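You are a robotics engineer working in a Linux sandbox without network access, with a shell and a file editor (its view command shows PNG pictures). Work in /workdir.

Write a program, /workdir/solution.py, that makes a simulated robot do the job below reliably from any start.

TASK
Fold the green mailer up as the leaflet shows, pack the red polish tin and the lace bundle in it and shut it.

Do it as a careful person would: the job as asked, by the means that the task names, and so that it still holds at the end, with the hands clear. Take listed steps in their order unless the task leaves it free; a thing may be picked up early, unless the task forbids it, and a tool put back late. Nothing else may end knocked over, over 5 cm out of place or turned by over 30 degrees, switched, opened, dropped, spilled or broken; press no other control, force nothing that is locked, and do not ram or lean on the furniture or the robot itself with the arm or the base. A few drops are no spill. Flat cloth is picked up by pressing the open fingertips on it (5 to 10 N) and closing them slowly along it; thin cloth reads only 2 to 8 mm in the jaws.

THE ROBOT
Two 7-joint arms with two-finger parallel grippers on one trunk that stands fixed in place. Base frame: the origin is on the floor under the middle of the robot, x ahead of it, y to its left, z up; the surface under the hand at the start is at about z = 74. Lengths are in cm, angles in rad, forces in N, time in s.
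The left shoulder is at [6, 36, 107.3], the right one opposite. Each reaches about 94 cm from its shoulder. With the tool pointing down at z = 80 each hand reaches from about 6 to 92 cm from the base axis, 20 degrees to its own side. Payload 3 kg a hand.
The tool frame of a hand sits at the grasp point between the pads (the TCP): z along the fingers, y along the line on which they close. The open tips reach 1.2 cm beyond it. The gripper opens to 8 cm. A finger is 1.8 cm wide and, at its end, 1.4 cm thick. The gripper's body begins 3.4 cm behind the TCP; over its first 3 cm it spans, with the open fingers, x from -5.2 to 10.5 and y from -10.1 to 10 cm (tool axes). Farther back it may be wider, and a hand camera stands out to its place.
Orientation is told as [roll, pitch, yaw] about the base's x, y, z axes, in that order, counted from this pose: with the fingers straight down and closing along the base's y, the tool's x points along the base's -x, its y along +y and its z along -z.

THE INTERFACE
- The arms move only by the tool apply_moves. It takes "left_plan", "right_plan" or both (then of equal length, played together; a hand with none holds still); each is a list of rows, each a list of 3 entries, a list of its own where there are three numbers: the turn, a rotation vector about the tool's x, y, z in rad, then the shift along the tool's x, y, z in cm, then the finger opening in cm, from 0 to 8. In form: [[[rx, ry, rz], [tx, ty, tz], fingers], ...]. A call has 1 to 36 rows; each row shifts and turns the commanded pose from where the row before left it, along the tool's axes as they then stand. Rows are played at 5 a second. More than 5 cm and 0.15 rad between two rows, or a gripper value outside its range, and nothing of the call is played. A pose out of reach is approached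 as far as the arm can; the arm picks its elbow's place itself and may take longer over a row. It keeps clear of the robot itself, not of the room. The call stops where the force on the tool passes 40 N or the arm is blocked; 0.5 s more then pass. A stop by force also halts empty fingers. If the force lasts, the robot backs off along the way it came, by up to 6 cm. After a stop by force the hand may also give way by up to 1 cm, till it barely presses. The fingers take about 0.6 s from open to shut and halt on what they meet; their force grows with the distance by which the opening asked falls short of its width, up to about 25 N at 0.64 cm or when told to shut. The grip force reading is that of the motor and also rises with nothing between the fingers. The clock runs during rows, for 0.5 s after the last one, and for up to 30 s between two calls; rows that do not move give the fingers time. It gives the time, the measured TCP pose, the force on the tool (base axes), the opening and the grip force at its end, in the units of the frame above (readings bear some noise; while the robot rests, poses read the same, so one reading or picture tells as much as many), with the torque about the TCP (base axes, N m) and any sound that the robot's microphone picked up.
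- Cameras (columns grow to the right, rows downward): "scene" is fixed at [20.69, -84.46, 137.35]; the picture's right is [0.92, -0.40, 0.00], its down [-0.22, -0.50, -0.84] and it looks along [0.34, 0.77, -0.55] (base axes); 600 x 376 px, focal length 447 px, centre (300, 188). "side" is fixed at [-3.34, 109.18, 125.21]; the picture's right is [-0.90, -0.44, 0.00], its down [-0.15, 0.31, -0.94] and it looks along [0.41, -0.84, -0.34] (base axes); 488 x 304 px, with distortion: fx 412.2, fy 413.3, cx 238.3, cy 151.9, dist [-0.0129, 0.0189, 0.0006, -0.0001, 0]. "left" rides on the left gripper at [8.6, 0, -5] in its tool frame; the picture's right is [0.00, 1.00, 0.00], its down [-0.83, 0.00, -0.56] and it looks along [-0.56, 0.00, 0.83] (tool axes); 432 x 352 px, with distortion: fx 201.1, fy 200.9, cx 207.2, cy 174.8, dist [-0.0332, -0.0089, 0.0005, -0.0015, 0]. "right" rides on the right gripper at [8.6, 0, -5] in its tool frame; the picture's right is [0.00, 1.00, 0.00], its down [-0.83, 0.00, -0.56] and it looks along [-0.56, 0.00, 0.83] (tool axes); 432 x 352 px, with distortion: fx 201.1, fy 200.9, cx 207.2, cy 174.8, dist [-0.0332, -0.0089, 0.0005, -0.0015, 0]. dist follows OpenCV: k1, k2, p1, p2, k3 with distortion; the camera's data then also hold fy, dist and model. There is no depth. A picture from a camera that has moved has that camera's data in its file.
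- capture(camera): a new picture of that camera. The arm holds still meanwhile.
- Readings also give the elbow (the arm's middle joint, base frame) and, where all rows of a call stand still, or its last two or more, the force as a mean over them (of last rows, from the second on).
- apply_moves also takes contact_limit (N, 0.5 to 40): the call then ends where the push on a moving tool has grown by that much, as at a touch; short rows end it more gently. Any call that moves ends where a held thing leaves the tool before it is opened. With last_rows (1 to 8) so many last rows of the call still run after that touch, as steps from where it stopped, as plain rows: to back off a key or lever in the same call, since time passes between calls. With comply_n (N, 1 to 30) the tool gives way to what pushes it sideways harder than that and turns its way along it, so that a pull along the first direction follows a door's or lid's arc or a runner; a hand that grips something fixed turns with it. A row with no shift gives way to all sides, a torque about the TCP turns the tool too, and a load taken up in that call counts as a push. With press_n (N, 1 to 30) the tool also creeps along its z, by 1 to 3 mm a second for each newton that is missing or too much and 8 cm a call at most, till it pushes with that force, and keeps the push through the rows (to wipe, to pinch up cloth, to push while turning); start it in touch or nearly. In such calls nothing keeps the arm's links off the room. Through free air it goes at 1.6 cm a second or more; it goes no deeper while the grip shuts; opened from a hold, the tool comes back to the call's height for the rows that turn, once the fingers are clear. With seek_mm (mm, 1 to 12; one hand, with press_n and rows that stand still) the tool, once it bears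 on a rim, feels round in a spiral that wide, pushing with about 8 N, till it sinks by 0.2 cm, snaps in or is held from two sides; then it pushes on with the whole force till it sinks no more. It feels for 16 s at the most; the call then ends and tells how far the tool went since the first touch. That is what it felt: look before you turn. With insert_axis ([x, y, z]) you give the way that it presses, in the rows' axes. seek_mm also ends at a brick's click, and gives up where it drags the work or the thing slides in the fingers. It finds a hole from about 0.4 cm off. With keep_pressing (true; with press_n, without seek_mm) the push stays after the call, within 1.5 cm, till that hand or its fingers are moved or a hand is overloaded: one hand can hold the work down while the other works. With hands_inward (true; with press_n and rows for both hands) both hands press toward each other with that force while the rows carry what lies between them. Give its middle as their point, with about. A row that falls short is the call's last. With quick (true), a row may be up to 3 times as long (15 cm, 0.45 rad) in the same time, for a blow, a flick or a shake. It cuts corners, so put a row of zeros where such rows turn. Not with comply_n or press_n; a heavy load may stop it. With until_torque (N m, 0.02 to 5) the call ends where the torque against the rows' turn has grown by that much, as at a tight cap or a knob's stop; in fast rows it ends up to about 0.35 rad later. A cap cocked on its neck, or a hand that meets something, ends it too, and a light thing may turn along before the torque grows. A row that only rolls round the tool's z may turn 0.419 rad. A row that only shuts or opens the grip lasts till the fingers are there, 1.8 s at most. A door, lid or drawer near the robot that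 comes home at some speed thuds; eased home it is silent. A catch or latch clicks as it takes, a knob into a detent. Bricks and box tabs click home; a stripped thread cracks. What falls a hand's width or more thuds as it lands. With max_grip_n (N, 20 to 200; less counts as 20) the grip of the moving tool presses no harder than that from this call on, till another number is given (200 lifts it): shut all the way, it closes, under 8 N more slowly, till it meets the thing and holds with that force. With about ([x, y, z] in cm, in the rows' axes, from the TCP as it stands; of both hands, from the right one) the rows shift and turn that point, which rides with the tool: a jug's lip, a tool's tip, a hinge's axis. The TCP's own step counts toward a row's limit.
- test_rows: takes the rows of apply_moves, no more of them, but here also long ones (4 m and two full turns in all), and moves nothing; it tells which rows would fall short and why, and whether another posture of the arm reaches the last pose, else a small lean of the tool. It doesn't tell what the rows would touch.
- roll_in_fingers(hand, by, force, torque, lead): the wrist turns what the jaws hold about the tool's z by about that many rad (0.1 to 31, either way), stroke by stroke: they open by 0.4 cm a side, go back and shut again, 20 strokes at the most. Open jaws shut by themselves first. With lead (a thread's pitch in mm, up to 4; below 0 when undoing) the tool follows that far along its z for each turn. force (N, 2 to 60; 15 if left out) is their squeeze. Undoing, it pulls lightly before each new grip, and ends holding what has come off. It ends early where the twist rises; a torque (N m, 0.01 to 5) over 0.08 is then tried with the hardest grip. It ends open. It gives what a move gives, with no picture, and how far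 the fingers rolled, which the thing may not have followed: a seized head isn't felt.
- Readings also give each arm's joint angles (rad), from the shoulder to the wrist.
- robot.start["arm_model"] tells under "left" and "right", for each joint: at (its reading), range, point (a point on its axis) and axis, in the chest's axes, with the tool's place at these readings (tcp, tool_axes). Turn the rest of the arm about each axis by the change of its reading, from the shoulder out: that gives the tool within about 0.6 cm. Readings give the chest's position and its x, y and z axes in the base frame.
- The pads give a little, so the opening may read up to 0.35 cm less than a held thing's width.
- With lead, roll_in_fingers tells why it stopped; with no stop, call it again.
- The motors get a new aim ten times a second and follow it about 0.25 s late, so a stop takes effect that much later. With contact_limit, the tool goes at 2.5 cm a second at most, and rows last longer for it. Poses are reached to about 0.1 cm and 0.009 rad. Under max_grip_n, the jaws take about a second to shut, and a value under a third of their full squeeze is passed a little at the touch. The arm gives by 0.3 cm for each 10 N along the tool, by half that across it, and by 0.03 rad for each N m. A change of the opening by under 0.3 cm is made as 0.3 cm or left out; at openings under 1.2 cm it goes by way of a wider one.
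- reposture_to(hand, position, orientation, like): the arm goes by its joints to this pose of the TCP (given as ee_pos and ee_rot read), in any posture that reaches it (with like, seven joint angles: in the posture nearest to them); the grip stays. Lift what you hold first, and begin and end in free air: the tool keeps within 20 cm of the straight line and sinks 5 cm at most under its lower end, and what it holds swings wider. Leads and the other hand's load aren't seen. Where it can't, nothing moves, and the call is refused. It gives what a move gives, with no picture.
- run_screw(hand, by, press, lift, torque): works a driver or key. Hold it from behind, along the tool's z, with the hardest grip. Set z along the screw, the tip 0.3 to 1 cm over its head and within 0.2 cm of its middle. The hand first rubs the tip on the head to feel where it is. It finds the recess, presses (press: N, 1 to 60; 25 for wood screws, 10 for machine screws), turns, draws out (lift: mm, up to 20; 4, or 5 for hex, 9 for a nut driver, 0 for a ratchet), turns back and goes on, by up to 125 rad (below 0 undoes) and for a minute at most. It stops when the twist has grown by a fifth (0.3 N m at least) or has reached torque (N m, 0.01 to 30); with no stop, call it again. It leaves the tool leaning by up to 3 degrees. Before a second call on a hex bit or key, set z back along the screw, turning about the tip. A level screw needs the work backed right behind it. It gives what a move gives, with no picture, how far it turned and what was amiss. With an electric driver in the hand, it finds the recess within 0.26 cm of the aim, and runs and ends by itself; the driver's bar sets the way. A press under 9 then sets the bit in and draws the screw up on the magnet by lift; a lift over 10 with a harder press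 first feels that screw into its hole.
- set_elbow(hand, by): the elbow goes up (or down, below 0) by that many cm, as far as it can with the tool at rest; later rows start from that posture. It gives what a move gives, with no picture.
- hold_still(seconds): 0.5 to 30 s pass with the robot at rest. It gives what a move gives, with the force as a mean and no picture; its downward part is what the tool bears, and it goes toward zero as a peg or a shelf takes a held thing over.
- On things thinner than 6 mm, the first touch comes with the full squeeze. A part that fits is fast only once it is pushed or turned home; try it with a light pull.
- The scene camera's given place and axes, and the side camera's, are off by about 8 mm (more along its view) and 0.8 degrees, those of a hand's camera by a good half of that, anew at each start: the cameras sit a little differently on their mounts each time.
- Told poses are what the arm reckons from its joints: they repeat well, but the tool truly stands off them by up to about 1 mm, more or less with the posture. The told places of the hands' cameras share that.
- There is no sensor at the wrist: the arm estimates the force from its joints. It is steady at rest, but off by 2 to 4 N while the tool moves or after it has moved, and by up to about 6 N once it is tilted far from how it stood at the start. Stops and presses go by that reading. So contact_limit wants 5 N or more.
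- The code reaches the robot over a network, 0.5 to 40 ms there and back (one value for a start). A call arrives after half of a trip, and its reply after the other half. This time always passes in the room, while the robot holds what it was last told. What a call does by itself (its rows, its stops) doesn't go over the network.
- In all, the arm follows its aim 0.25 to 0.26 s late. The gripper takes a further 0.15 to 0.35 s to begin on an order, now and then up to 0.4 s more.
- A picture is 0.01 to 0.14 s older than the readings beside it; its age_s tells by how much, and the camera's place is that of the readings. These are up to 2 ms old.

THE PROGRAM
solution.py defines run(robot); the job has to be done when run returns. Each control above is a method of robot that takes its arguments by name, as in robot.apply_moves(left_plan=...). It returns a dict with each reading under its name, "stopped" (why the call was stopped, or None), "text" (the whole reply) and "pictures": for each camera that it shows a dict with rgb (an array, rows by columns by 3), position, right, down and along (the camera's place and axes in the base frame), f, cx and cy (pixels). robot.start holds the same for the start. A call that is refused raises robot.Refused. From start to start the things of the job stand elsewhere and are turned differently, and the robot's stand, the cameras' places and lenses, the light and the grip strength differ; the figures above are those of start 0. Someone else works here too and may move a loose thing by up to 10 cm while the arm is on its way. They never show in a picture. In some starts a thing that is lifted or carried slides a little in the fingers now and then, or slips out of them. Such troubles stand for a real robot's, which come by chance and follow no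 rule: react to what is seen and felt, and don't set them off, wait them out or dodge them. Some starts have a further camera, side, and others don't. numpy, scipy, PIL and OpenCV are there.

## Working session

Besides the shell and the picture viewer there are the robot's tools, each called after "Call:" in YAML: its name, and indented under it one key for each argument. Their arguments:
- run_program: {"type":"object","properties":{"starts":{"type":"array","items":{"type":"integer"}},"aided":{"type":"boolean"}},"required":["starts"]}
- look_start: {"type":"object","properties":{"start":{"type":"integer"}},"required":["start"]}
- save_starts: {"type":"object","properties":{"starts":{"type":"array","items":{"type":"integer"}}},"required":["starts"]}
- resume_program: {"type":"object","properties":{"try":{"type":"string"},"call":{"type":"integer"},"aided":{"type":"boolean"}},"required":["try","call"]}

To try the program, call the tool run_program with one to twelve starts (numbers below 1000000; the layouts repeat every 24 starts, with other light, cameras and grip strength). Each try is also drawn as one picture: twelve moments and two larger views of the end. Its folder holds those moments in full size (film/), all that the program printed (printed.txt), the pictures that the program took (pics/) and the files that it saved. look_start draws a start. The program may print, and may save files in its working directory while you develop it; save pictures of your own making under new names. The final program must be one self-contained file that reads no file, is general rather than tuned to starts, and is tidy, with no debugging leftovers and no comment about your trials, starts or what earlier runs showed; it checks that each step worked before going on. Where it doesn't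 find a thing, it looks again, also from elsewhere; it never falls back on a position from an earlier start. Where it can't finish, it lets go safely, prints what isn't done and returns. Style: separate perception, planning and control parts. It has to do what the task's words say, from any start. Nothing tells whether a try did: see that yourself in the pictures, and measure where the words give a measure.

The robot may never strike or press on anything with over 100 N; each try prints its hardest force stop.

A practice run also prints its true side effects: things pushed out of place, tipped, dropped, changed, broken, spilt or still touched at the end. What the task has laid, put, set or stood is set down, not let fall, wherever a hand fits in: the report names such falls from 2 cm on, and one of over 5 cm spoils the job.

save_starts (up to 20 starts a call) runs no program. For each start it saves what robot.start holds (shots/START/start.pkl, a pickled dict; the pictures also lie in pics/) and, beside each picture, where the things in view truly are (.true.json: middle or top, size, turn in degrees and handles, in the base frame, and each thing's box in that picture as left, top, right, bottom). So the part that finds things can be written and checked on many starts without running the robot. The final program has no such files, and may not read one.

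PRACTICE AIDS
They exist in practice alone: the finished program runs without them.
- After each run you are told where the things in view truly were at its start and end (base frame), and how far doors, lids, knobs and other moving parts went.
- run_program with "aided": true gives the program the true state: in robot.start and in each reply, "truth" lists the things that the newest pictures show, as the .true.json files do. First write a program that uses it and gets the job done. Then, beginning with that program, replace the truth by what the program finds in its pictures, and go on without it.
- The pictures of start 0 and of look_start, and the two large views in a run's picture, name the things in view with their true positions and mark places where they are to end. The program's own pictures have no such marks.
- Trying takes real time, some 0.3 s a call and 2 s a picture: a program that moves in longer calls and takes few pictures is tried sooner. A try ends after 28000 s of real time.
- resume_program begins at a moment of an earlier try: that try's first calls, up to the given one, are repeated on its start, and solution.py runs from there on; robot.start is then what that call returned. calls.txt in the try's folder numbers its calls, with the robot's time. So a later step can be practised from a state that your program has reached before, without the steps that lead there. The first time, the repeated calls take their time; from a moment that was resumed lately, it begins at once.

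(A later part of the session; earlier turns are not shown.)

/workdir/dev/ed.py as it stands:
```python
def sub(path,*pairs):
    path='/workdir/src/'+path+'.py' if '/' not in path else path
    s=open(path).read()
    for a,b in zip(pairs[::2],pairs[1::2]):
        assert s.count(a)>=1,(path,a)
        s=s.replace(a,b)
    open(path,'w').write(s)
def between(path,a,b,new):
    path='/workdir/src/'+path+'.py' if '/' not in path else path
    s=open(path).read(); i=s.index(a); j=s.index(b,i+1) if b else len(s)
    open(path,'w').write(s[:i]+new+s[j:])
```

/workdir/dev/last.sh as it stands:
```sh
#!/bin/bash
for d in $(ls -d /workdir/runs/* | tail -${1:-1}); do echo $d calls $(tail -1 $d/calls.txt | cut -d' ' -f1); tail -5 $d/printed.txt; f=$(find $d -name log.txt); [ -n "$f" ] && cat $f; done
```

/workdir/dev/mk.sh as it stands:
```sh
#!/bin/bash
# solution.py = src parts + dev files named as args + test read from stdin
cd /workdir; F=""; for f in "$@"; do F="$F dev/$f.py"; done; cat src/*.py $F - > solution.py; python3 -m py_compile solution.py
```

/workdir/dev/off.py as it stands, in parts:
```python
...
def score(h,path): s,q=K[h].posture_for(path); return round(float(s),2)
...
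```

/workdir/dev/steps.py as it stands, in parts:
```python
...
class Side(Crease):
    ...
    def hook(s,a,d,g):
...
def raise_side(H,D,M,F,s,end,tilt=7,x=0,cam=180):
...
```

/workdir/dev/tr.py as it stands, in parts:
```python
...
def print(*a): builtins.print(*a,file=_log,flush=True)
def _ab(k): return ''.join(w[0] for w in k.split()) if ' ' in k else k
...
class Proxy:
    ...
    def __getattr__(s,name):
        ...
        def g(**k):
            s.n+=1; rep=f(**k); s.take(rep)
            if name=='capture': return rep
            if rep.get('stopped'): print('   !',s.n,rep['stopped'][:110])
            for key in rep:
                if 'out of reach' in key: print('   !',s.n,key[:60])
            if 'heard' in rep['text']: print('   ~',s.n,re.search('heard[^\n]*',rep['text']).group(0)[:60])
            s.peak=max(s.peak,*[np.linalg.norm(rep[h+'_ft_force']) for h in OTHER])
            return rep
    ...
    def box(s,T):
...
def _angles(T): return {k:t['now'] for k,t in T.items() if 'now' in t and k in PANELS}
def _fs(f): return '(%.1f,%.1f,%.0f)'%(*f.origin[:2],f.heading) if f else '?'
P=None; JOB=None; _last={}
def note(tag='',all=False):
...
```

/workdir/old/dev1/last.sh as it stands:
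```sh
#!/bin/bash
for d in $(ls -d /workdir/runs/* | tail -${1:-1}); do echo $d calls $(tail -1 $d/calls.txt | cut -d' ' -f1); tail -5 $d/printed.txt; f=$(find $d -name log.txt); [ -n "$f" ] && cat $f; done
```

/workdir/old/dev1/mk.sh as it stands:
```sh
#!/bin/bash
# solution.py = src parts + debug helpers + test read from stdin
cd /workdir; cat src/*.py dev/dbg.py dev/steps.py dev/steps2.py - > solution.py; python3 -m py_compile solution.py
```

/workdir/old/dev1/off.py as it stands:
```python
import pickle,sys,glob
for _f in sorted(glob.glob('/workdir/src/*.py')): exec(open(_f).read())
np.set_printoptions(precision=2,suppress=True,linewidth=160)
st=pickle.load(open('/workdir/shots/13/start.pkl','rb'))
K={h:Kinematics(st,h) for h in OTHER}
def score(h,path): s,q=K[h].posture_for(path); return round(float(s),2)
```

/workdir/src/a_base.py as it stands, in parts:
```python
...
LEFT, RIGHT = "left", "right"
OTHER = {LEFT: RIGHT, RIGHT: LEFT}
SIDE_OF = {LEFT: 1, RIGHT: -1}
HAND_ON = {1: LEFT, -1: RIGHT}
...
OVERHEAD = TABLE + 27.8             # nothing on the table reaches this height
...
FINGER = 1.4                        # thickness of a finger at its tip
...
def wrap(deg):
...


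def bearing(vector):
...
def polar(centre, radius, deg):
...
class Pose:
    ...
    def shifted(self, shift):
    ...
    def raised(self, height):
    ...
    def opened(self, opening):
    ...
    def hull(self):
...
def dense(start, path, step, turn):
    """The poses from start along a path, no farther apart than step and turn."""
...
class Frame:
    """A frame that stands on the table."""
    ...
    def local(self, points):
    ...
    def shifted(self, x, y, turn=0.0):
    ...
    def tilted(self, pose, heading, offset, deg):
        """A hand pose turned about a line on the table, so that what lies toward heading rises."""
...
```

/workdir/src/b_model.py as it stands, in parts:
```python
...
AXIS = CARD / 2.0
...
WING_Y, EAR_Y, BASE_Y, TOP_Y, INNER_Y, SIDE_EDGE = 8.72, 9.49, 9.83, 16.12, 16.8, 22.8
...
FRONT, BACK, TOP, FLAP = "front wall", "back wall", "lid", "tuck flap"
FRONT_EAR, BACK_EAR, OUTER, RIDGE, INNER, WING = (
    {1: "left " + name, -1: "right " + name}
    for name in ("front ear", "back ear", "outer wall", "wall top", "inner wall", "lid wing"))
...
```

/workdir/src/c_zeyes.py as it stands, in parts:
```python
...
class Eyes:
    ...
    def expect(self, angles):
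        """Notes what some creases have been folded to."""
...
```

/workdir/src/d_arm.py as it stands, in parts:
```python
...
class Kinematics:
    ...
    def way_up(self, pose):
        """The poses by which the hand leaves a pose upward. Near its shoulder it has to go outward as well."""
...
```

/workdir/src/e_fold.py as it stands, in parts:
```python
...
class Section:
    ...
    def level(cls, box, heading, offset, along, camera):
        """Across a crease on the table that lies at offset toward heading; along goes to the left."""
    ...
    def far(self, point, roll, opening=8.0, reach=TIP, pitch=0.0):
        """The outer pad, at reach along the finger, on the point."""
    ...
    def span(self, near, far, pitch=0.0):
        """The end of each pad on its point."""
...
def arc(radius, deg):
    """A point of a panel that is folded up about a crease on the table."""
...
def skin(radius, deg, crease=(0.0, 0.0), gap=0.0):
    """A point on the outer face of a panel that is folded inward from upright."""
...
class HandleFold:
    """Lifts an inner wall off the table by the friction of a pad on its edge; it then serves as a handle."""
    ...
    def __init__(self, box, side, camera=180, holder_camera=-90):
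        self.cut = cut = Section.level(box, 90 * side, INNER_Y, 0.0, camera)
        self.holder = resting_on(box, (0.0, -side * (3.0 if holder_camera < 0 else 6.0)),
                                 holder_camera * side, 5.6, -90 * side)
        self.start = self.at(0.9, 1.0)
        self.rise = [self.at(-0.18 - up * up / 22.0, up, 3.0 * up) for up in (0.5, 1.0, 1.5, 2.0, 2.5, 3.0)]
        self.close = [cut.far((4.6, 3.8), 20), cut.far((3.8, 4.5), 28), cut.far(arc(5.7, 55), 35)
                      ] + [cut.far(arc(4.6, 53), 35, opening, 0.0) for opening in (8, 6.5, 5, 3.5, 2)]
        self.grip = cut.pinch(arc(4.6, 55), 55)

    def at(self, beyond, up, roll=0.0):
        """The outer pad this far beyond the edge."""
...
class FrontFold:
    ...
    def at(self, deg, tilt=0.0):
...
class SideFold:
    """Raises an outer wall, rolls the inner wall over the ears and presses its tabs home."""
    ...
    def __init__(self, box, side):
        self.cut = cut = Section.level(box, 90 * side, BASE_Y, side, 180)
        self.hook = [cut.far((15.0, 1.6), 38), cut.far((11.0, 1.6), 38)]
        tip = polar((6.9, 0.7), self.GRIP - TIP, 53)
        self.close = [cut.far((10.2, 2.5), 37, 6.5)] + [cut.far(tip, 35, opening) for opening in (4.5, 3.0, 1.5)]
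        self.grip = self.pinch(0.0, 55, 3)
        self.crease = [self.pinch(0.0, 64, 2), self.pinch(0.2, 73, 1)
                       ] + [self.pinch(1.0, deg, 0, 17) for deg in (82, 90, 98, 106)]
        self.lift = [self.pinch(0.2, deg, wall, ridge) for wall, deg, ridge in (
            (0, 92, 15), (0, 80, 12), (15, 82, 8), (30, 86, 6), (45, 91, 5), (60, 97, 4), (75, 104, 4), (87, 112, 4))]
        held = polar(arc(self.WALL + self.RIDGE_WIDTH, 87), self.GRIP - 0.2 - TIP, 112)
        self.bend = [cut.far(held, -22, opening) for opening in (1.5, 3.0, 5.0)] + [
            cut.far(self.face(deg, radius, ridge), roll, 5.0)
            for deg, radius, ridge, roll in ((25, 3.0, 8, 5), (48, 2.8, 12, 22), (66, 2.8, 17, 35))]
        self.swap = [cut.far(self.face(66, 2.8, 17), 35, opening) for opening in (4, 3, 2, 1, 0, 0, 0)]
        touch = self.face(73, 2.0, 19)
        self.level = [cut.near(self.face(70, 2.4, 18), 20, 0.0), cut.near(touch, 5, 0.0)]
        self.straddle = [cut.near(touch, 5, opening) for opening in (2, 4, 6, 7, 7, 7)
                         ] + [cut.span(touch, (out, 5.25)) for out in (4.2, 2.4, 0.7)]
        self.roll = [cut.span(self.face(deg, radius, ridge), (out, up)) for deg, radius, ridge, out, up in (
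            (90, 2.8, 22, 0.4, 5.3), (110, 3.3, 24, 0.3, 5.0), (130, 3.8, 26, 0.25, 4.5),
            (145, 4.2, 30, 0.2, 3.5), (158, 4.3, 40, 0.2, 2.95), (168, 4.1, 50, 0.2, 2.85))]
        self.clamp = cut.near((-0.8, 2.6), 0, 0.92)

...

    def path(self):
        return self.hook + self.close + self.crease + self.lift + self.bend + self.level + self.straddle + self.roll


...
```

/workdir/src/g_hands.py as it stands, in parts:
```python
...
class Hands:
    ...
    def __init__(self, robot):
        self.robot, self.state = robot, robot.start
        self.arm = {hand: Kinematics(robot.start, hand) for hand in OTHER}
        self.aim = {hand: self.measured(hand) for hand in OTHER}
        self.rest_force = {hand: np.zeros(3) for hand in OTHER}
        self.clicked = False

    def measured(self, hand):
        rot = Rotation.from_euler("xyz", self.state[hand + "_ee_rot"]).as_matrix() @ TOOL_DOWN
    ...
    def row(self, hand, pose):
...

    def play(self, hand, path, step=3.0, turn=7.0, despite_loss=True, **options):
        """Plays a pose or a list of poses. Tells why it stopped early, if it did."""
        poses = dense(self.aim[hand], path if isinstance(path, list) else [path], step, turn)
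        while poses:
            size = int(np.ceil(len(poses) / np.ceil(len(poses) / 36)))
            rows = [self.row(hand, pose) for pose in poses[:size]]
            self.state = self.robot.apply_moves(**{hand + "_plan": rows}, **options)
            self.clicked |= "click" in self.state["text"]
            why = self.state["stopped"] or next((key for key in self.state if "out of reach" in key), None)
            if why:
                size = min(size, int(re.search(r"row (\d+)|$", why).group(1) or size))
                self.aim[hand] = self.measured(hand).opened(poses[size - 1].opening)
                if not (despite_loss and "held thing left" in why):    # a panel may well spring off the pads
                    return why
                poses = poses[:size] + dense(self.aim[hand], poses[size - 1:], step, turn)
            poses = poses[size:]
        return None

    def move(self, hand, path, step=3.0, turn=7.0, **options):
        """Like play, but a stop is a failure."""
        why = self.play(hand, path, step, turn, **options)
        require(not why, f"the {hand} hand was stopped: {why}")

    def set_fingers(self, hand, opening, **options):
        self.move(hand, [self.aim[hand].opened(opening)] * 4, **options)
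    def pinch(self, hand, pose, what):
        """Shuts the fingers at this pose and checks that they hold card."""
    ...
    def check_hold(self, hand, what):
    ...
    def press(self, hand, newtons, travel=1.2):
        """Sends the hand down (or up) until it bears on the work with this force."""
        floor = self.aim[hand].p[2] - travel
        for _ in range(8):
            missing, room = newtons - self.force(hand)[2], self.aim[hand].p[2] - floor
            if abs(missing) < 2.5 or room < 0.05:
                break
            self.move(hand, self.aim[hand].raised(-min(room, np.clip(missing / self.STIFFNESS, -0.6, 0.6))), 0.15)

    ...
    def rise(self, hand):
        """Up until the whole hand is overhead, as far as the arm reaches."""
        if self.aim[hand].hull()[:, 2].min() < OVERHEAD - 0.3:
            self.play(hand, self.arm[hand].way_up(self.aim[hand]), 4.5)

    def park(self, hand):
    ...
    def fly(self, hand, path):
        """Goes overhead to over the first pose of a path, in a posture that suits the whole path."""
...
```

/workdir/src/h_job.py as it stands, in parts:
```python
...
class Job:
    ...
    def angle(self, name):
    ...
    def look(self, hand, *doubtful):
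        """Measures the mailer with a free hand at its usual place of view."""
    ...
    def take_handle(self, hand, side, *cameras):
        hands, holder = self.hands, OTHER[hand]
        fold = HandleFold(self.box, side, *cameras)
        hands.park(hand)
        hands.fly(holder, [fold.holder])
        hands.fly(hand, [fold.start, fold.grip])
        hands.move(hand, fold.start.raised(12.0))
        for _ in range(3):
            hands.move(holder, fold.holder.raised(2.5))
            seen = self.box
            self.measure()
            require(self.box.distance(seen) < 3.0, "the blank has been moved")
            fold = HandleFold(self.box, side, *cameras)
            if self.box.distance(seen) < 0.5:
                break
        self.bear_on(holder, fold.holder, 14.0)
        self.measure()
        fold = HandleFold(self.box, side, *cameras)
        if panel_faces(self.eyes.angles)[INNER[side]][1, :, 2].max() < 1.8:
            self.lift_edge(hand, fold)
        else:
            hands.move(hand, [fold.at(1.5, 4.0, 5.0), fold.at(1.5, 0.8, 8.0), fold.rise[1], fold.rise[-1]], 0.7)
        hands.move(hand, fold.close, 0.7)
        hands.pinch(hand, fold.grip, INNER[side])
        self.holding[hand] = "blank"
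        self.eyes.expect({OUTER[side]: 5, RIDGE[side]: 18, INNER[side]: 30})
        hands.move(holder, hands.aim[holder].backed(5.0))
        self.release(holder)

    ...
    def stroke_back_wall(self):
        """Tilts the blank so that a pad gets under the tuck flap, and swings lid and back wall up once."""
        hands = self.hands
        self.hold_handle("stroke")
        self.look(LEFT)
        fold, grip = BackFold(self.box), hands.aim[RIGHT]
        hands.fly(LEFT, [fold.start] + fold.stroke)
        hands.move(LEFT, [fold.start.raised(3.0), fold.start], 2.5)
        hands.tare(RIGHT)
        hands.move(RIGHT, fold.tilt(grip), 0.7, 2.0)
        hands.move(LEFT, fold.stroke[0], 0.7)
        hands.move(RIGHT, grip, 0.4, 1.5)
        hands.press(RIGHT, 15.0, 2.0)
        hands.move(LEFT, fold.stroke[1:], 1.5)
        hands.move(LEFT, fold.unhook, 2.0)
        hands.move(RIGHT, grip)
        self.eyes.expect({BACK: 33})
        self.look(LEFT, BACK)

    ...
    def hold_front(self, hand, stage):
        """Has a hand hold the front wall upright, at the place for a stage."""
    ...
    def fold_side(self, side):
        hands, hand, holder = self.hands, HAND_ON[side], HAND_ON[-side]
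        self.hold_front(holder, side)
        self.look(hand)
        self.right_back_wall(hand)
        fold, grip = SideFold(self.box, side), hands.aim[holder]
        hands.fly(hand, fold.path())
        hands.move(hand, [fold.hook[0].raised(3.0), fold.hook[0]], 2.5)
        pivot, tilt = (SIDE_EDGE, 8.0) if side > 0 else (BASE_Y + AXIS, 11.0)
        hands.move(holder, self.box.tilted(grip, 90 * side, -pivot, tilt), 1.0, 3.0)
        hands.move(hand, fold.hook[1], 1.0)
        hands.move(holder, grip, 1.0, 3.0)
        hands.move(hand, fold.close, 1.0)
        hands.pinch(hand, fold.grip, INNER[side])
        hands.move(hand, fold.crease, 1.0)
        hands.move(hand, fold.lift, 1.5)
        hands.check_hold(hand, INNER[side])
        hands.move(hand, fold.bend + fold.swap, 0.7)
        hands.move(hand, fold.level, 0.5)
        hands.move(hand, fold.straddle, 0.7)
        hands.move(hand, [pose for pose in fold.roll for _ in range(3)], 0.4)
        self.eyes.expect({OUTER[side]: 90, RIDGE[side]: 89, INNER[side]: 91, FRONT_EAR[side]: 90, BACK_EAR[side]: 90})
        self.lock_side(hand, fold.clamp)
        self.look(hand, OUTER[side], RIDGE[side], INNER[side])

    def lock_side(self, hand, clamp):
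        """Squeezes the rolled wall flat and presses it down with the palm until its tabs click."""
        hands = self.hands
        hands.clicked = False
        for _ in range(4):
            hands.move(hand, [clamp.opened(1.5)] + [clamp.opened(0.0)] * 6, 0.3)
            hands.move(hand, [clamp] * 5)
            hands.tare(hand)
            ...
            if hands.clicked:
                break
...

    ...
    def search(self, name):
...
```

```bash
cd /workdir; dev/last.sh 3 | cut -c1-200 | grep -v "see .*|  |"
```

```text
/workdir/runs/083_start0 calls 607
== 0 find the things t0 peak0
  cal True 12 [-0.07 -0.02] 0.0
  site [ 27. -64.] [97.  74.5] (64.4,-37.5,-3) (45.1,10.8,18) (43.0,10.0,37) (43.0,10.0,37) (53.0,8.0,2) (50.0,5.0,-3) (50.0,5.0,-3) (53.0,26.0,2)
== 52 break the back crease t60 peak4
   ! 121 stopped in row 4 (left hand): the force on the tool passed its limit at 40 N (the readings are from after the 
Trying to break the back crease: the right hand was stopped: stopped in row 4 (left hand): the force on the tool passed its limit at 40 N (the readings are from after the stop); the commanded pose is 
== 127 break the back crease t205 peak23
  132 see -0.07,0.01,0.1 w0.01  | row=5 | (45.4,10.2,18) 
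  141 see -0.11,-0.06,-0.1 w0.02  | riw=12 rwt=4 | (45.4,10.2,18)  L[-1  0  0]/5.59 R[-1 -1 -2]/7.99
  158 see -0.07,0.02,-0.1 w0.00  | riw=35 rwt=14 | (45.5,9.7,19)  R[-1  0  1]/0.30
  174 see -0.08,0.12,-0.3 w0.01  | riw=40 rwt=9 bw=34 | (45.5,9.6,19)  R[-1 -3 -1]/0.30
== 174 raise the front wall t288 peak17
  193 see -0.02,0.06,0.0 w0.01  | riw=28 rwt=5 | (43.2,10.1,37)  R[-2 -1  0]/5.00
== 193 raise the back wall t326 peak6
   ! 197 right hand out of reach, approached as far as the arm can
   ! 198 right hand out of reach, approached as far as the arm can
  208 see 0.02,0.10,-0.3 w0.00  | riw=2 rwt=-2 row=0 fw=54 | (43.1,10.1,37)  R[-6  0 15]/6.99
  230 see -0.02,0.08,-0.1 w0.01  | lbe=-13 bw=85 rbe=-13 | (43.1,9.9,38) 
== 230 fold the left ears in t385 peak28
  235 see -0.14,0.06,-0.2 w0.00  | rwt=2 riw=10 | (43.1,9.9,37) 
  246 see -0.07,0.06,0.2 w0.00  | fw=89 bw=80 | (53.1,7.9,2)  R[-3 -2  0]/0.30
  271 see -0.02,0.11,0.4 w0.00 lbe+7 | bw=70 lfe=83 lbe=73 | (53.1,7.8,2)  R[-2 -3  1]/0.30
== 271 lock the left wall t465 peak7
  280 see -0.07,0.07,0.6 w0.00 lbe+7 | bw=84 | (53.1,7.8,2)  R[-1 -3  1]/0.30
   ! 314 stopped in row 2 (left hand): the held thing left the tool; the commanded pose is now the measured one
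   ~ 332 heard: click, click
  339 see -0.09,-0.02,0.8 w0.00  | bw=88 lfe=90 liw=91 lwt=89 | (53.1,7.9,2)  R[-1 -3 -1]/0.30
== 339 fold the right ears in t573 peak32
  346 see -0.15,0.03,-0.1 w0.00  | low=90 lbe=90 | (53.1,7.9,2) 
  382 see -0.09,0.04,0.1 w0.00 rfe-6 | rfe=88 rbe=80 | (50.1,5.0,-3)  L[0 1 0]/0.30
== 382 lock the right wall t658 peak7
   ! 418 stopped in row 2 (right hand): the held thing left the tool; the commanded pose is now the measured one
   ~ 423 heard: click, click
  431 see -0.06,0.03,0.3 w0.00  | riw=92 | (50.1,5.0,-3)  L[2 2 0]/0.30
== 431 pack the lace bundle t738 peak32
  439 see 0.17,0.01,0.1 w0.01  | rwt=88 rbe=90 | (50.1,5.0,-3) 
  contents (0, 0) 0
  449 lace (48.7,-39.1,-132) z0.8 err [-0.25 -0.26] -0
  451 lace (48.7,-39.1,-132) z0.8 err [-0.33 -0.34] -0
  457 lace (43.0,-19.0,-154) z8.9 err [-0.39 -0.13] 1
  460 see -0.11,-0.11,0.3 w0.00  | row=90 | (50.1,5.0,-3)  R[-1  1 -2]/2.29
  contents (1, -1) 25
== 472 pack the tin t792 peak6
  contents (1, -1) 24
  496 tin (42.2,31.3,71) z8.9 err None
  contents (2, 1) 52
== 511 fold the tuck flap t844 peak5
  537 see -0.21,0.16,0.2 w0.02  | tf=51 | (53.1,26.1,2)  R[ 0  0 -1]/0.96
== 537 fold the left wing t895 peak5
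  552 see -0.23,0.12,0.0 w0.02  | riw=94 bw=91 llw=92 | (53.2,26.1,2)  R[ 0  2 -2]/0.96
== 552 fold the right wing t927 peak8
  559 see -0.07,-0.03,-0.2 w0.01  | rwt=85 | (53.1,26.2,2) 
== 582 shut the lid t993 peak8
  589 see -0.15,-0.06,0.5 w0.00  | rlw=92 | (53.1,26.2,2) 
  605 see 0.03,-0.07,0.3 w0.00  | lid=91 tf=88 | (52.4,26.0,3) 
The mailer is folded, packed and shut.
end 607 t1034 peak23
/workdir/runs/083_start13 calls 484
== 0 find the things t0 peak0
  cal True 12 [-0.17  0.08] -0.1
  53 lace (46.5,-24.9,-71) z0.8 err [-0.13 -0.37] 1
  site [ 32. -59.] [100.5  76. ] (75.2,-34.6,13) (46.0,10.0,32) (46.0,7.0,22) (46.0,10.0,32) (53.0,8.0,2) (53.0,8.0,7) (53.0,8.0,7) (50.0,11.0,-8)
== 53 break the back crease t59 peak4
  133 see -0.09,0.14,0.0 w0.01  | riw=38 rwt=12 row=4 | (46.5,9.8,32)  R[-1  0  2]/0.29
  148 see -0.11,0.21,-0.2 w0.00  | riw=42 rwt=8 bw=34 | (46.5,9.8,32)  R[ 1 -1  0]/0.29
== 148 raise the front wall t204 peak21
  168 see -0.11,0.04,0.2 w0.00  | riw=28 rwt=3 | (46.1,9.9,32)  R[ 2  0 -1]/4.97
== 168 raise the back wall t244 peak4
  181 see -0.06,0.09,0.0 w0.01  | riw=4 rwt=-4 row=0 fw=54 | (46.1,9.9,32)  R[-6  0 14]/6.95
  206 see -0.14,0.13,-0.1 w0.00  | lbe=-16 bw=86 rbe=-16 | (46.0,9.7,33) 
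== 206 fold the left ears in t306 peak29
  211 see -0.11,0.13,-0.2 w0.01  | rwt=-0 riw=11 | (46.0,9.7,33) 
  222 see -0.08,0.10,0.4 w0.00  | fw=89 bw=83 | (53.0,7.7,2)  R[-2 -1  3]/0.29
  247 see -0.04,0.07,0.6 w0.00 lbe+8 | bw=71 lfe=84 lbe=72 | (52.9,7.7,2)  R[-1  1  0]/0.29
== 247 lock the left wall t384 peak5
  256 see -0.06,0.04,0.7 w0.00 lbe+8 | bw=86 | (53.0,7.7,2)  R[-3 -1  0]/0.29
   ! 290 stopped in row 2 (left hand): the held thing left the tool; the commanded pose is now the measured one
   ~ 307 heard: click, click
  315 see 0.03,0.03,0.5 w0.00  | lfe=90 liw=91 lwt=88 | (52.9,7.7,2)  R[-1 -1 -2]/0.29
== 315 fold the right ears in t491 peak32
  322 see -0.19,0.10,-0.1 w0.00  | low=90 lbe=90 | (52.9,7.7,2) 
  357 see -0.17,0.07,-0.1 w0.00  | bw=90 rfe=85 rbe=82 | (52.8,7.8,2)  L[0 2 0]/0.29
== 357 lock the right wall t575 peak3
   ! 385 stopped in row 1 (right hand): the force on the tool passed its limit at 50 N (the readings are from after the
  440 see -0.17,0.16,0.3 w0.00 riw+17 | riw=73 | (52.9,7.6,2)  L[1 2 1]/0.29
Trying to lock the right wall: it did not hold.
== 440 lock the right wall t690 peak37
Trying to lock the right wall: the right hand does not hold the right inner wall.
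== 456 lock the right wall t718 peak3
Trying to lock the right wall: the right hand does not hold the right inner wall.
Not done: lock the right wall, pack the lace bundle, pack the tin, fold the tuck flap, fold the left wing, fold the right wing, shut the lid
end 484 t760 peak3
/workdir/runs/083_start4 calls 229
== 0 find the things t0 peak0
  cal True 12 [-0.05  0.05] -0.0
  54 tin (69.5,38.4,158) z1.0 err [-0.36  0.03] 0
  54 lace (57.2,-29.5,-106) z0.8 err [-0.08 -0.39] -1
  site [ 42.  -59.5] [102.   77.5] (83.9,-28.0,-10) (52.0,10.0,32) (52.0,10.0,27) (52.0,10.0,42) (53.0,8.0,2) (56.0,8.0,2) (56.0,8.0,2) (56.0,8.0,2)
== 54 break the back crease t74 peak3
  71 lace (57.2,-29.5,-106) z0.8 err [-0.15 -0.3 ] 0
   ! 123 stopped in row 4 (left hand): the force on the tool passed its limit at 40 N (the readings are from after the 
Trying to break the back crease: the right hand was stopped: stopped in row 4 (left hand): the force on the tool passed its limit at 40 N (the readings are from after the stop); the commanded pose is 
== 129 break the back crease t192 peak20
  141 see -0.22,-0.10,0.3 w0.00  | riw=8 rwt=10 | (58.8,6.7,21)  L[ 0  0 -1]/5.54 R[0 0 0]/7.99
Trying to break the back crease: the right hand does not hold the right inner wall.
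== 157 break the back crease t237 peak10
  173 see -0.07,-0.04,-0.0 w0.00  | riw=5 rwt=6 | (58.8,6.7,21)  L[1 0 0]/5.59 R[ 1  0 -1]/7.97
  212 see -0.17,-0.15,0.1 w0.00  | riw=11 rwt=10 | (51.9,10.8,31)  L[-1  2  1]/5.59 R[-1  0  0]/7.97
Trying to break the back crease: the right hand does not hold the right inner wall.
Not done: break the back crease, raise the front wall, raise the back wall, fold the left ears in, lock the left wall, fold the right ears in, lock the right wall, pack the lace bundle, pack the tin, 
end 229 t362 peak19
```

View /workdir/runs/083_start0/film.png

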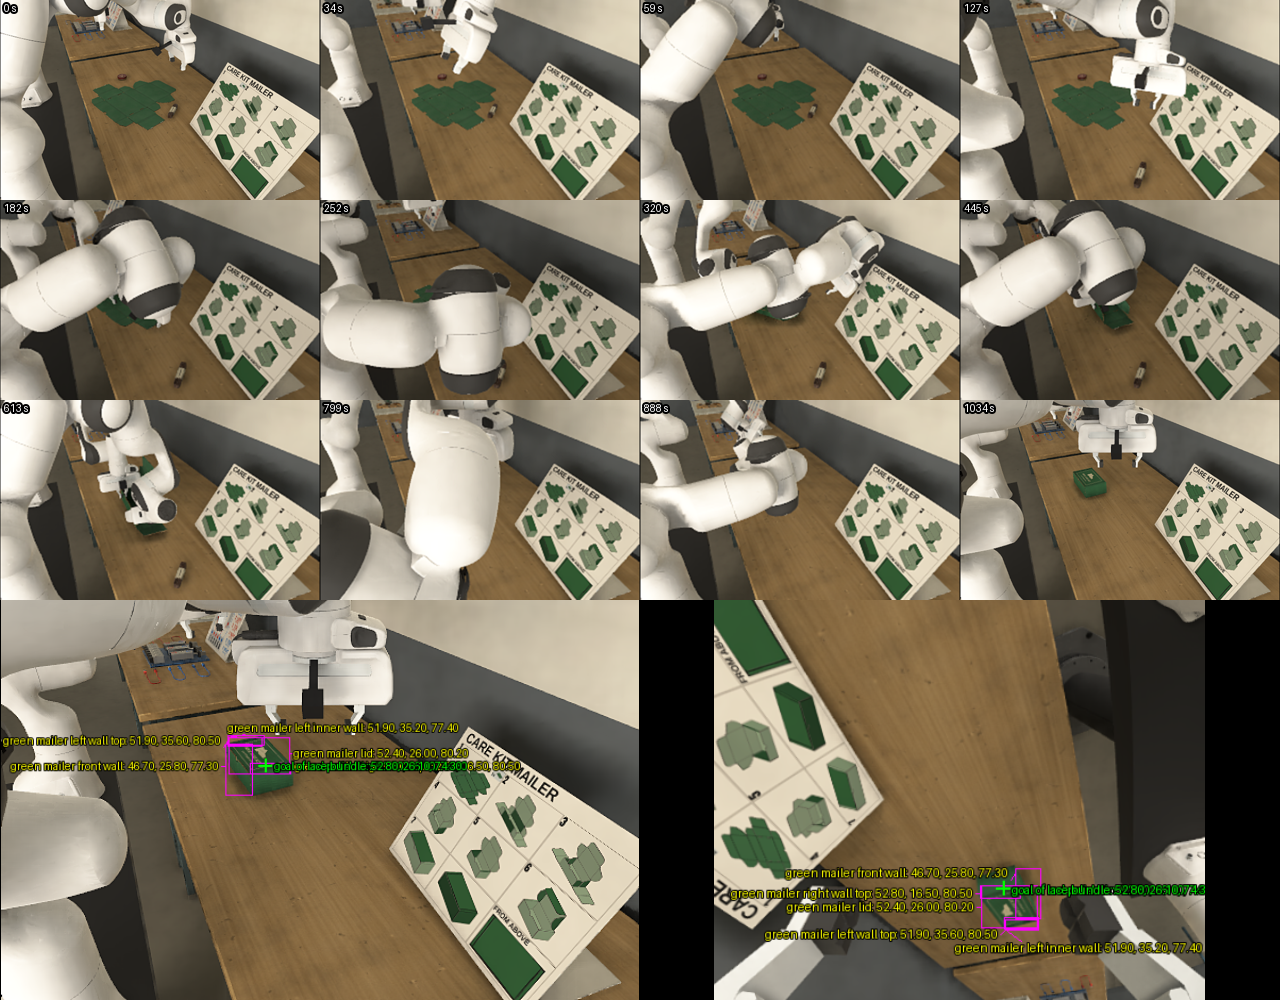

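```bash
cd /workdir; cp -r src bak/src_b; sed -n 114,124p runs/083_start4/calls.txt | cut -c1-250; sed -n 372,390p runs/083_start13/calls.txt | cut -c1-200; ls runs/083_start4
```

```text
114 160.5 s apply_moves
115 163.0 s apply_moves
116 165.1 s apply_moves
117 166.6 s apply_moves
118 168.5 s apply_moves
119 169.6 s apply_moves
120 171.2 s apply_moves
121 174.1 s apply_moves
122 178.0 s apply_moves
123 179.3 s apply_moves
124 181.6 s apply_moves
372 607.4 s apply_moves
373 613.6 s apply_moves
374 615.7 s apply_moves
375 617.2 s apply_moves
376 619.1 s apply_moves
377 620.0 s apply_moves
378 620.9 s apply_moves
379 621.8 s apply_moves
380 622.7 s apply_moves
381 623.6 s apply_moves
382 624.5 s apply_moves
383 626.0 s apply_moves
384 626.9 s apply_moves
385 627.9 s apply_moves
386 628.9 s apply_moves
387 631.2 s apply_moves
388 632.7 s apply_moves
389 633.7 s apply_moves
390 634.6 s apply_moves
calls.txt
film
film.png
log.txt
pics
printed.txt
rec.pkl
solution.py
state_0.pkl
state_129.pkl
state_157.pkl
state_54.pkl
```

```bash
cd /workdir && export OMP_NUM_THREADS=1; python - <<'E'
exec(open('dev/ed.py').read())
between('g_hands','    def play(self','    def move(self','''    def play(self, hand, path, step=3.0, turn=7.0, despite_loss=True, **options):
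        """Plays a pose or a list of poses. Tells why it stopped early, if it did."""
        poses, other, jolts = dense(self.aim[hand], path if isinstance(path, list) else [path], step, turn), OTHER[hand], 0
        while poses:
            size = int(np.ceil(len(poses) / np.ceil(len(poses) / 36)))
            rows = [self.row(hand, pose) for pose in poses[:size]]
            self.state = self.robot.apply_moves(**{hand + "_plan": rows}, **options)
            self.clicked |= "click" in self.state["text"]
            why = self.state["stopped"] or next((key for key in self.state if "out of reach" in key), None)
            if why:
                size = min(size, int(re.search(r"row (\\d+)|$", why).group(1) or size))
                self.aim[hand] = self.measured(hand).opened(poses[size - 1].opening)
                if f"({other} hand)" in why:            # the work has slipped under the hand that holds it down
                    self.aim[other], jolts = self.measured(other).opened(self.aim[other].opening), jolts + 1
                    if jolts > 2 or not self.bearing[other]:
                        return why
                    self.press(other, 0.7 * self.bearing[other])
                elif not (despite_loss and "held thing left" in why):      # a panel may well spring off the pads
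                    return why
                poses = poses[:size] + dense(self.aim[hand], poses[size - 1:], step, turn)
            poses = poses[size:]
        return None

''')
sub('g_hands','''        self.clicked = False

    def measured''','''        self.bearing = {hand: 0.0 for hand in OTHER}
        self.clicked = False

    def measured''',
'''        floor = self.aim[hand].p[2] - travel
''','''        floor, self.bearing[hand] = self.aim[hand].p[2] - travel, newtons
''',
'''        if self.aim[hand].hull()[:, 2].min() < OVERHEAD - 0.3:
            self.play(hand, self.arm[hand].way_up(self.aim[hand]), 4.5)
''','''        self.bearing[hand] = 0.0
        if self.aim[hand].hull()[:, 2].min() < OVERHEAD - 0.3:
            self.play(hand, self.arm[hand].way_up(self.aim[hand]), 4.5)
''')
sub('h_job','''        hands.move(RIGHT, grip)
        self.eyes.expect({BACK: 33})''','''        hands.move(RIGHT, grip)
        hands.bearing[RIGHT] = 0.0
        self.eyes.expect({BACK: 33})''',
'''[1, :, 2].max() < 1.8:''','''[1, :, 2].max() < 1.3:''',
'''hands.move(hand, [fold.at(1.5, 4.0, 5.0), fold.at(1.5, 0.8, 8.0), fold.rise[1], fold.rise[-1]], 0.7)''',
'''hands.move(hand, fold.hook[0])
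            hands.move(hand, fold.hook[1:], 0.6)''')
sub('e_fold','''        self.close = [cut.far((4.6, 3.8), 20), cut.far((3.8, 4.5), 28), cut.far(arc(5.7, 55), 35)
                      ] + [cut.far(arc(4.6, 53), 35, opening, 0.0) for opening in (8, 6.5, 5, 3.5, 2)]
        self.grip = cut.pinch(arc(4.6, 55), 55)
''','''        self.rise.append(cut.far((4.6, 3.8), 20))
        self.hook = [cut.far(point, 25) for point in ((7.5, 6.0), (7.5, 0.75), (5.45, 0.75), *(
            arc(5.45, deg) for deg in (16, 26, 36)))]
        self.close = [cut.far((3.8, 4.5), 28), cut.far(arc(5.7, 55), 35)
                      ] + [cut.far(arc(4.6, 55), 35, opening, 0.0) for opening in (8, 6.5, 5, 3.5, 2)]
        self.grip = cut.pinch(polar((0.0, 0.75), 4.3, 55), 55)
''',
'''    def path(self):
        return self.hook''','''    def resume(self, wall, folded):
        """The shut fingers push a wall that stands at an angle, and is already folded, to where the roll begins."""
        ridge = folded / 3.0
        points = [(skin(2.6, deg + folded - 90, polar(arc(self.WALL, deg), self.RIDGE_WIDTH, deg + ridge)), deg + folded)
                  for deg in np.linspace(wall, 88.0, 6) if deg + folded < 150]
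        path = [self.cut.far(point, np.clip(140 - deg, 30, 45), -2.0 * FINGER).opened(0.0) for point, deg in points]
        path.append(self.level[0])
        return [path[0].shifted(self.cut.box.rot @ (3.0 * self.cut.out + self.cut.up))] + path

    def path(self):
        return self.hook''',
'''for opening in (2, 4, 6, 7, 7, 7)
                         ] + [cut.span(touch, (out, 5.25)) for out in (4.2, 2.4, 0.7)]''','''for opening in (2, 4, 6, 7.5, 7.5, 7.5)
                         ] + [cut.span(touch, point) for point in ((5.0, 4.8), (3.8, 5.1), (2.4, 5.25), (0.7, 5.25))]''')
between('h_job','        fold, grip = SideFold(self.box, side), hands.aim[holder]','        hands.move(hand, fold.level, 0.5)','''        fold = SideFold(self.box, side)
        wall, folded = self.angle(OUTER[side]), self.angle(RIDGE[side]) + self.angle(INNER[side])
        if wall < 15.0:
            self.raise_side(hand, fold)
        else:
            path = fold.resume(wall, folded)
            hands.fly(hand, path + fold.straddle + fold.roll)
            hands.move(hand, path[0])
            hands.move(hand, path[1:], 0.7)
''')
sub('h_job','''    def lock_side(self''','''    def raise_side(self, hand, fold):
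        """Tilts the box so that a pad gets under the side, pinches the inner wall, creases it and swings it up."""
        hands, side, holder = self.hands, SIDE_OF[hand], OTHER[hand]
        grip = hands.aim[holder]
        hands.fly(hand, fold.path())
        hands.move(hand, [fold.hook[0].raised(3.0), fold.hook[0]], 2.5)
        pivot, tilt = (SIDE_EDGE, 8.0) if side > 0 else (BASE_Y + AXIS, 11.0)
        hands.move(holder, self.box.tilted(grip, 90 * side, -pivot, tilt), 1.0, 3.0)
        hands.move(hand, fold.hook[1], 1.0)
        hands.move(holder, grip, 1.0, 3.0)
        hands.move(hand, fold.close, 1.0)
        hands.pinch(hand, fold.grip, INNER[side])
        hands.move(hand, fold.crease, 1.0)
        hands.move(hand, fold.lift, 1.5)
        hands.check_hold(hand, INNER[side])
        hands.move(hand, fold.bend + fold.swap, 0.7)

    def lock_side(self''',
'''        self.hold_front(holder, side)
        self.look(hand)
        self.right_back''','''        self.hold_front(holder, side)
        self.look(hand, OUTER[side], RIDGE[side], INNER[side])
        self.right_back''')
sub('/workdir/dev/tr.py',"""            if name=='capture': return rep
""","""            if name=='capture': return rep
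            detail(rep,k)
""","P=None; JOB=None; _last={}","""P=None; JOB=None; _last={}; _det=open('detail.txt','w'); _dl={}
def detail(rep,k):
    import sys
    f=sys._getframe(2); names=[]
    while f:
        if f.f_code.co_name not in('play','move','act','achieve','run','<lambda>','g'): names.append('%s:%d'%(f.f_code.co_name,f.f_lineno) if not names else f.f_code.co_name)
        if len(names)>1: break
        f=f.f_back
    a=_angles(P.fresh); ch=' '.join('%s=%.0f'%(_ab(n),v) for n,v in a.items() if abs(v-_dl.get(n,0))>1.2); _dl.update({n:v for n,v in a.items() if abs(v-_dl.get(n,0))>1.2})
    B=JOB.box or Frame(0,0,0); m=P.fresh.get('green mailer'); M=P.box(P.fresh); out=[]
    for h in OTHER:
        if rep[h+'_ee_pos'][2]<100:
            p=np.array(rep[h+'_ee_pos']); out.append('%s%s(%.1f,%.1f,%.1f)F%s/%.2f'%(h[0].upper(),'*'*(h+'_plan' in k),*B.local(p),(B.rot.T@(rep[h+'_ft_force']-JOB.hands.rest_force[h])).round().astype(int),rep[h+'_opening']))
    builtins.print(P.n,'/'.join(names),*out,ch,'box%.1f,%.1f,%.0f'%(*B.local(M.origin)[:2],wrap(M.heading-B.heading)) if M else '',('tilt%d'%m['tilt']) if m and m['tilt']>1 else '',rep.get('stopped') or '',file=_det,flush=True)""")
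E
dev/mk.sh tr <<< "TRIES=3"; cat > tmp/l.py <<'E'
exec(open('/workdir/dev/off.py').read())
for side in (1,-1):
  f=SideFold(Frame(53,8,4),side)
  for w,fo in ((52,118),(25,40),(35,80)):
    p=f.resume(w,fo); print(len(p),min(q.hull()[:,2].min() for q in p)-74,score(HAND_ON[side],p+f.straddle+f.roll),max(q.opening for q in f.straddle))
h=HandleFold(Frame(50,8,10),-1); print([round(q.hull()[:,2].min()-74,2) for q in h.hook],score(RIGHT,h.hook+h.close))
E
python tmp/l.py
```

```text
2 6.2016118942216 0.36 7.703055323668977
8 0.5732890391397518 0.34 7.703055323668977
6 3.376125716206957 0.4 7.703055323668977
2 6.2016118942216 0.25 7.703055323668977
8 0.5732890391397518 0.29 7.703055323668977
6 3.376125716206957 0.28 7.703055323668977
[np.float64(5.41), np.float64(0.16), np.float64(0.16), np.float64(1.06), np.float64(1.95), np.float64(2.76)] 0.35
```

```bash
cd /workdir && sed -i 's/np.clip(140 - deg, 30, 45)/np.clip(140 - deg, 30, 40)/' src/e_fold.py && dev/mk.sh tr <<< "TRIES=3"; cat > dev/sum.sh <<'E'
#!/bin/bash
# sum.sh RUN : short summary of each try of a run
for d in /workdir/runs/$1*; do echo "$(basename $d): $(grep '^==' $d/log.txt | awk '{printf "%s ",$2}')| $(tail -1 $d/log.txt)"; grep -E '^Trying|^Not done|^The mailer|   !|Error|Traceback' $d/log.txt | grep -v "held thing left" | sed 's/(the readings.*//; s/stopped in row//; s/the force on the tool passed its limit//' | cut -c1-130 | sed 's/^/    /'; done
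E
chmod +x dev/sum.sh
```

```text
(no output)
```

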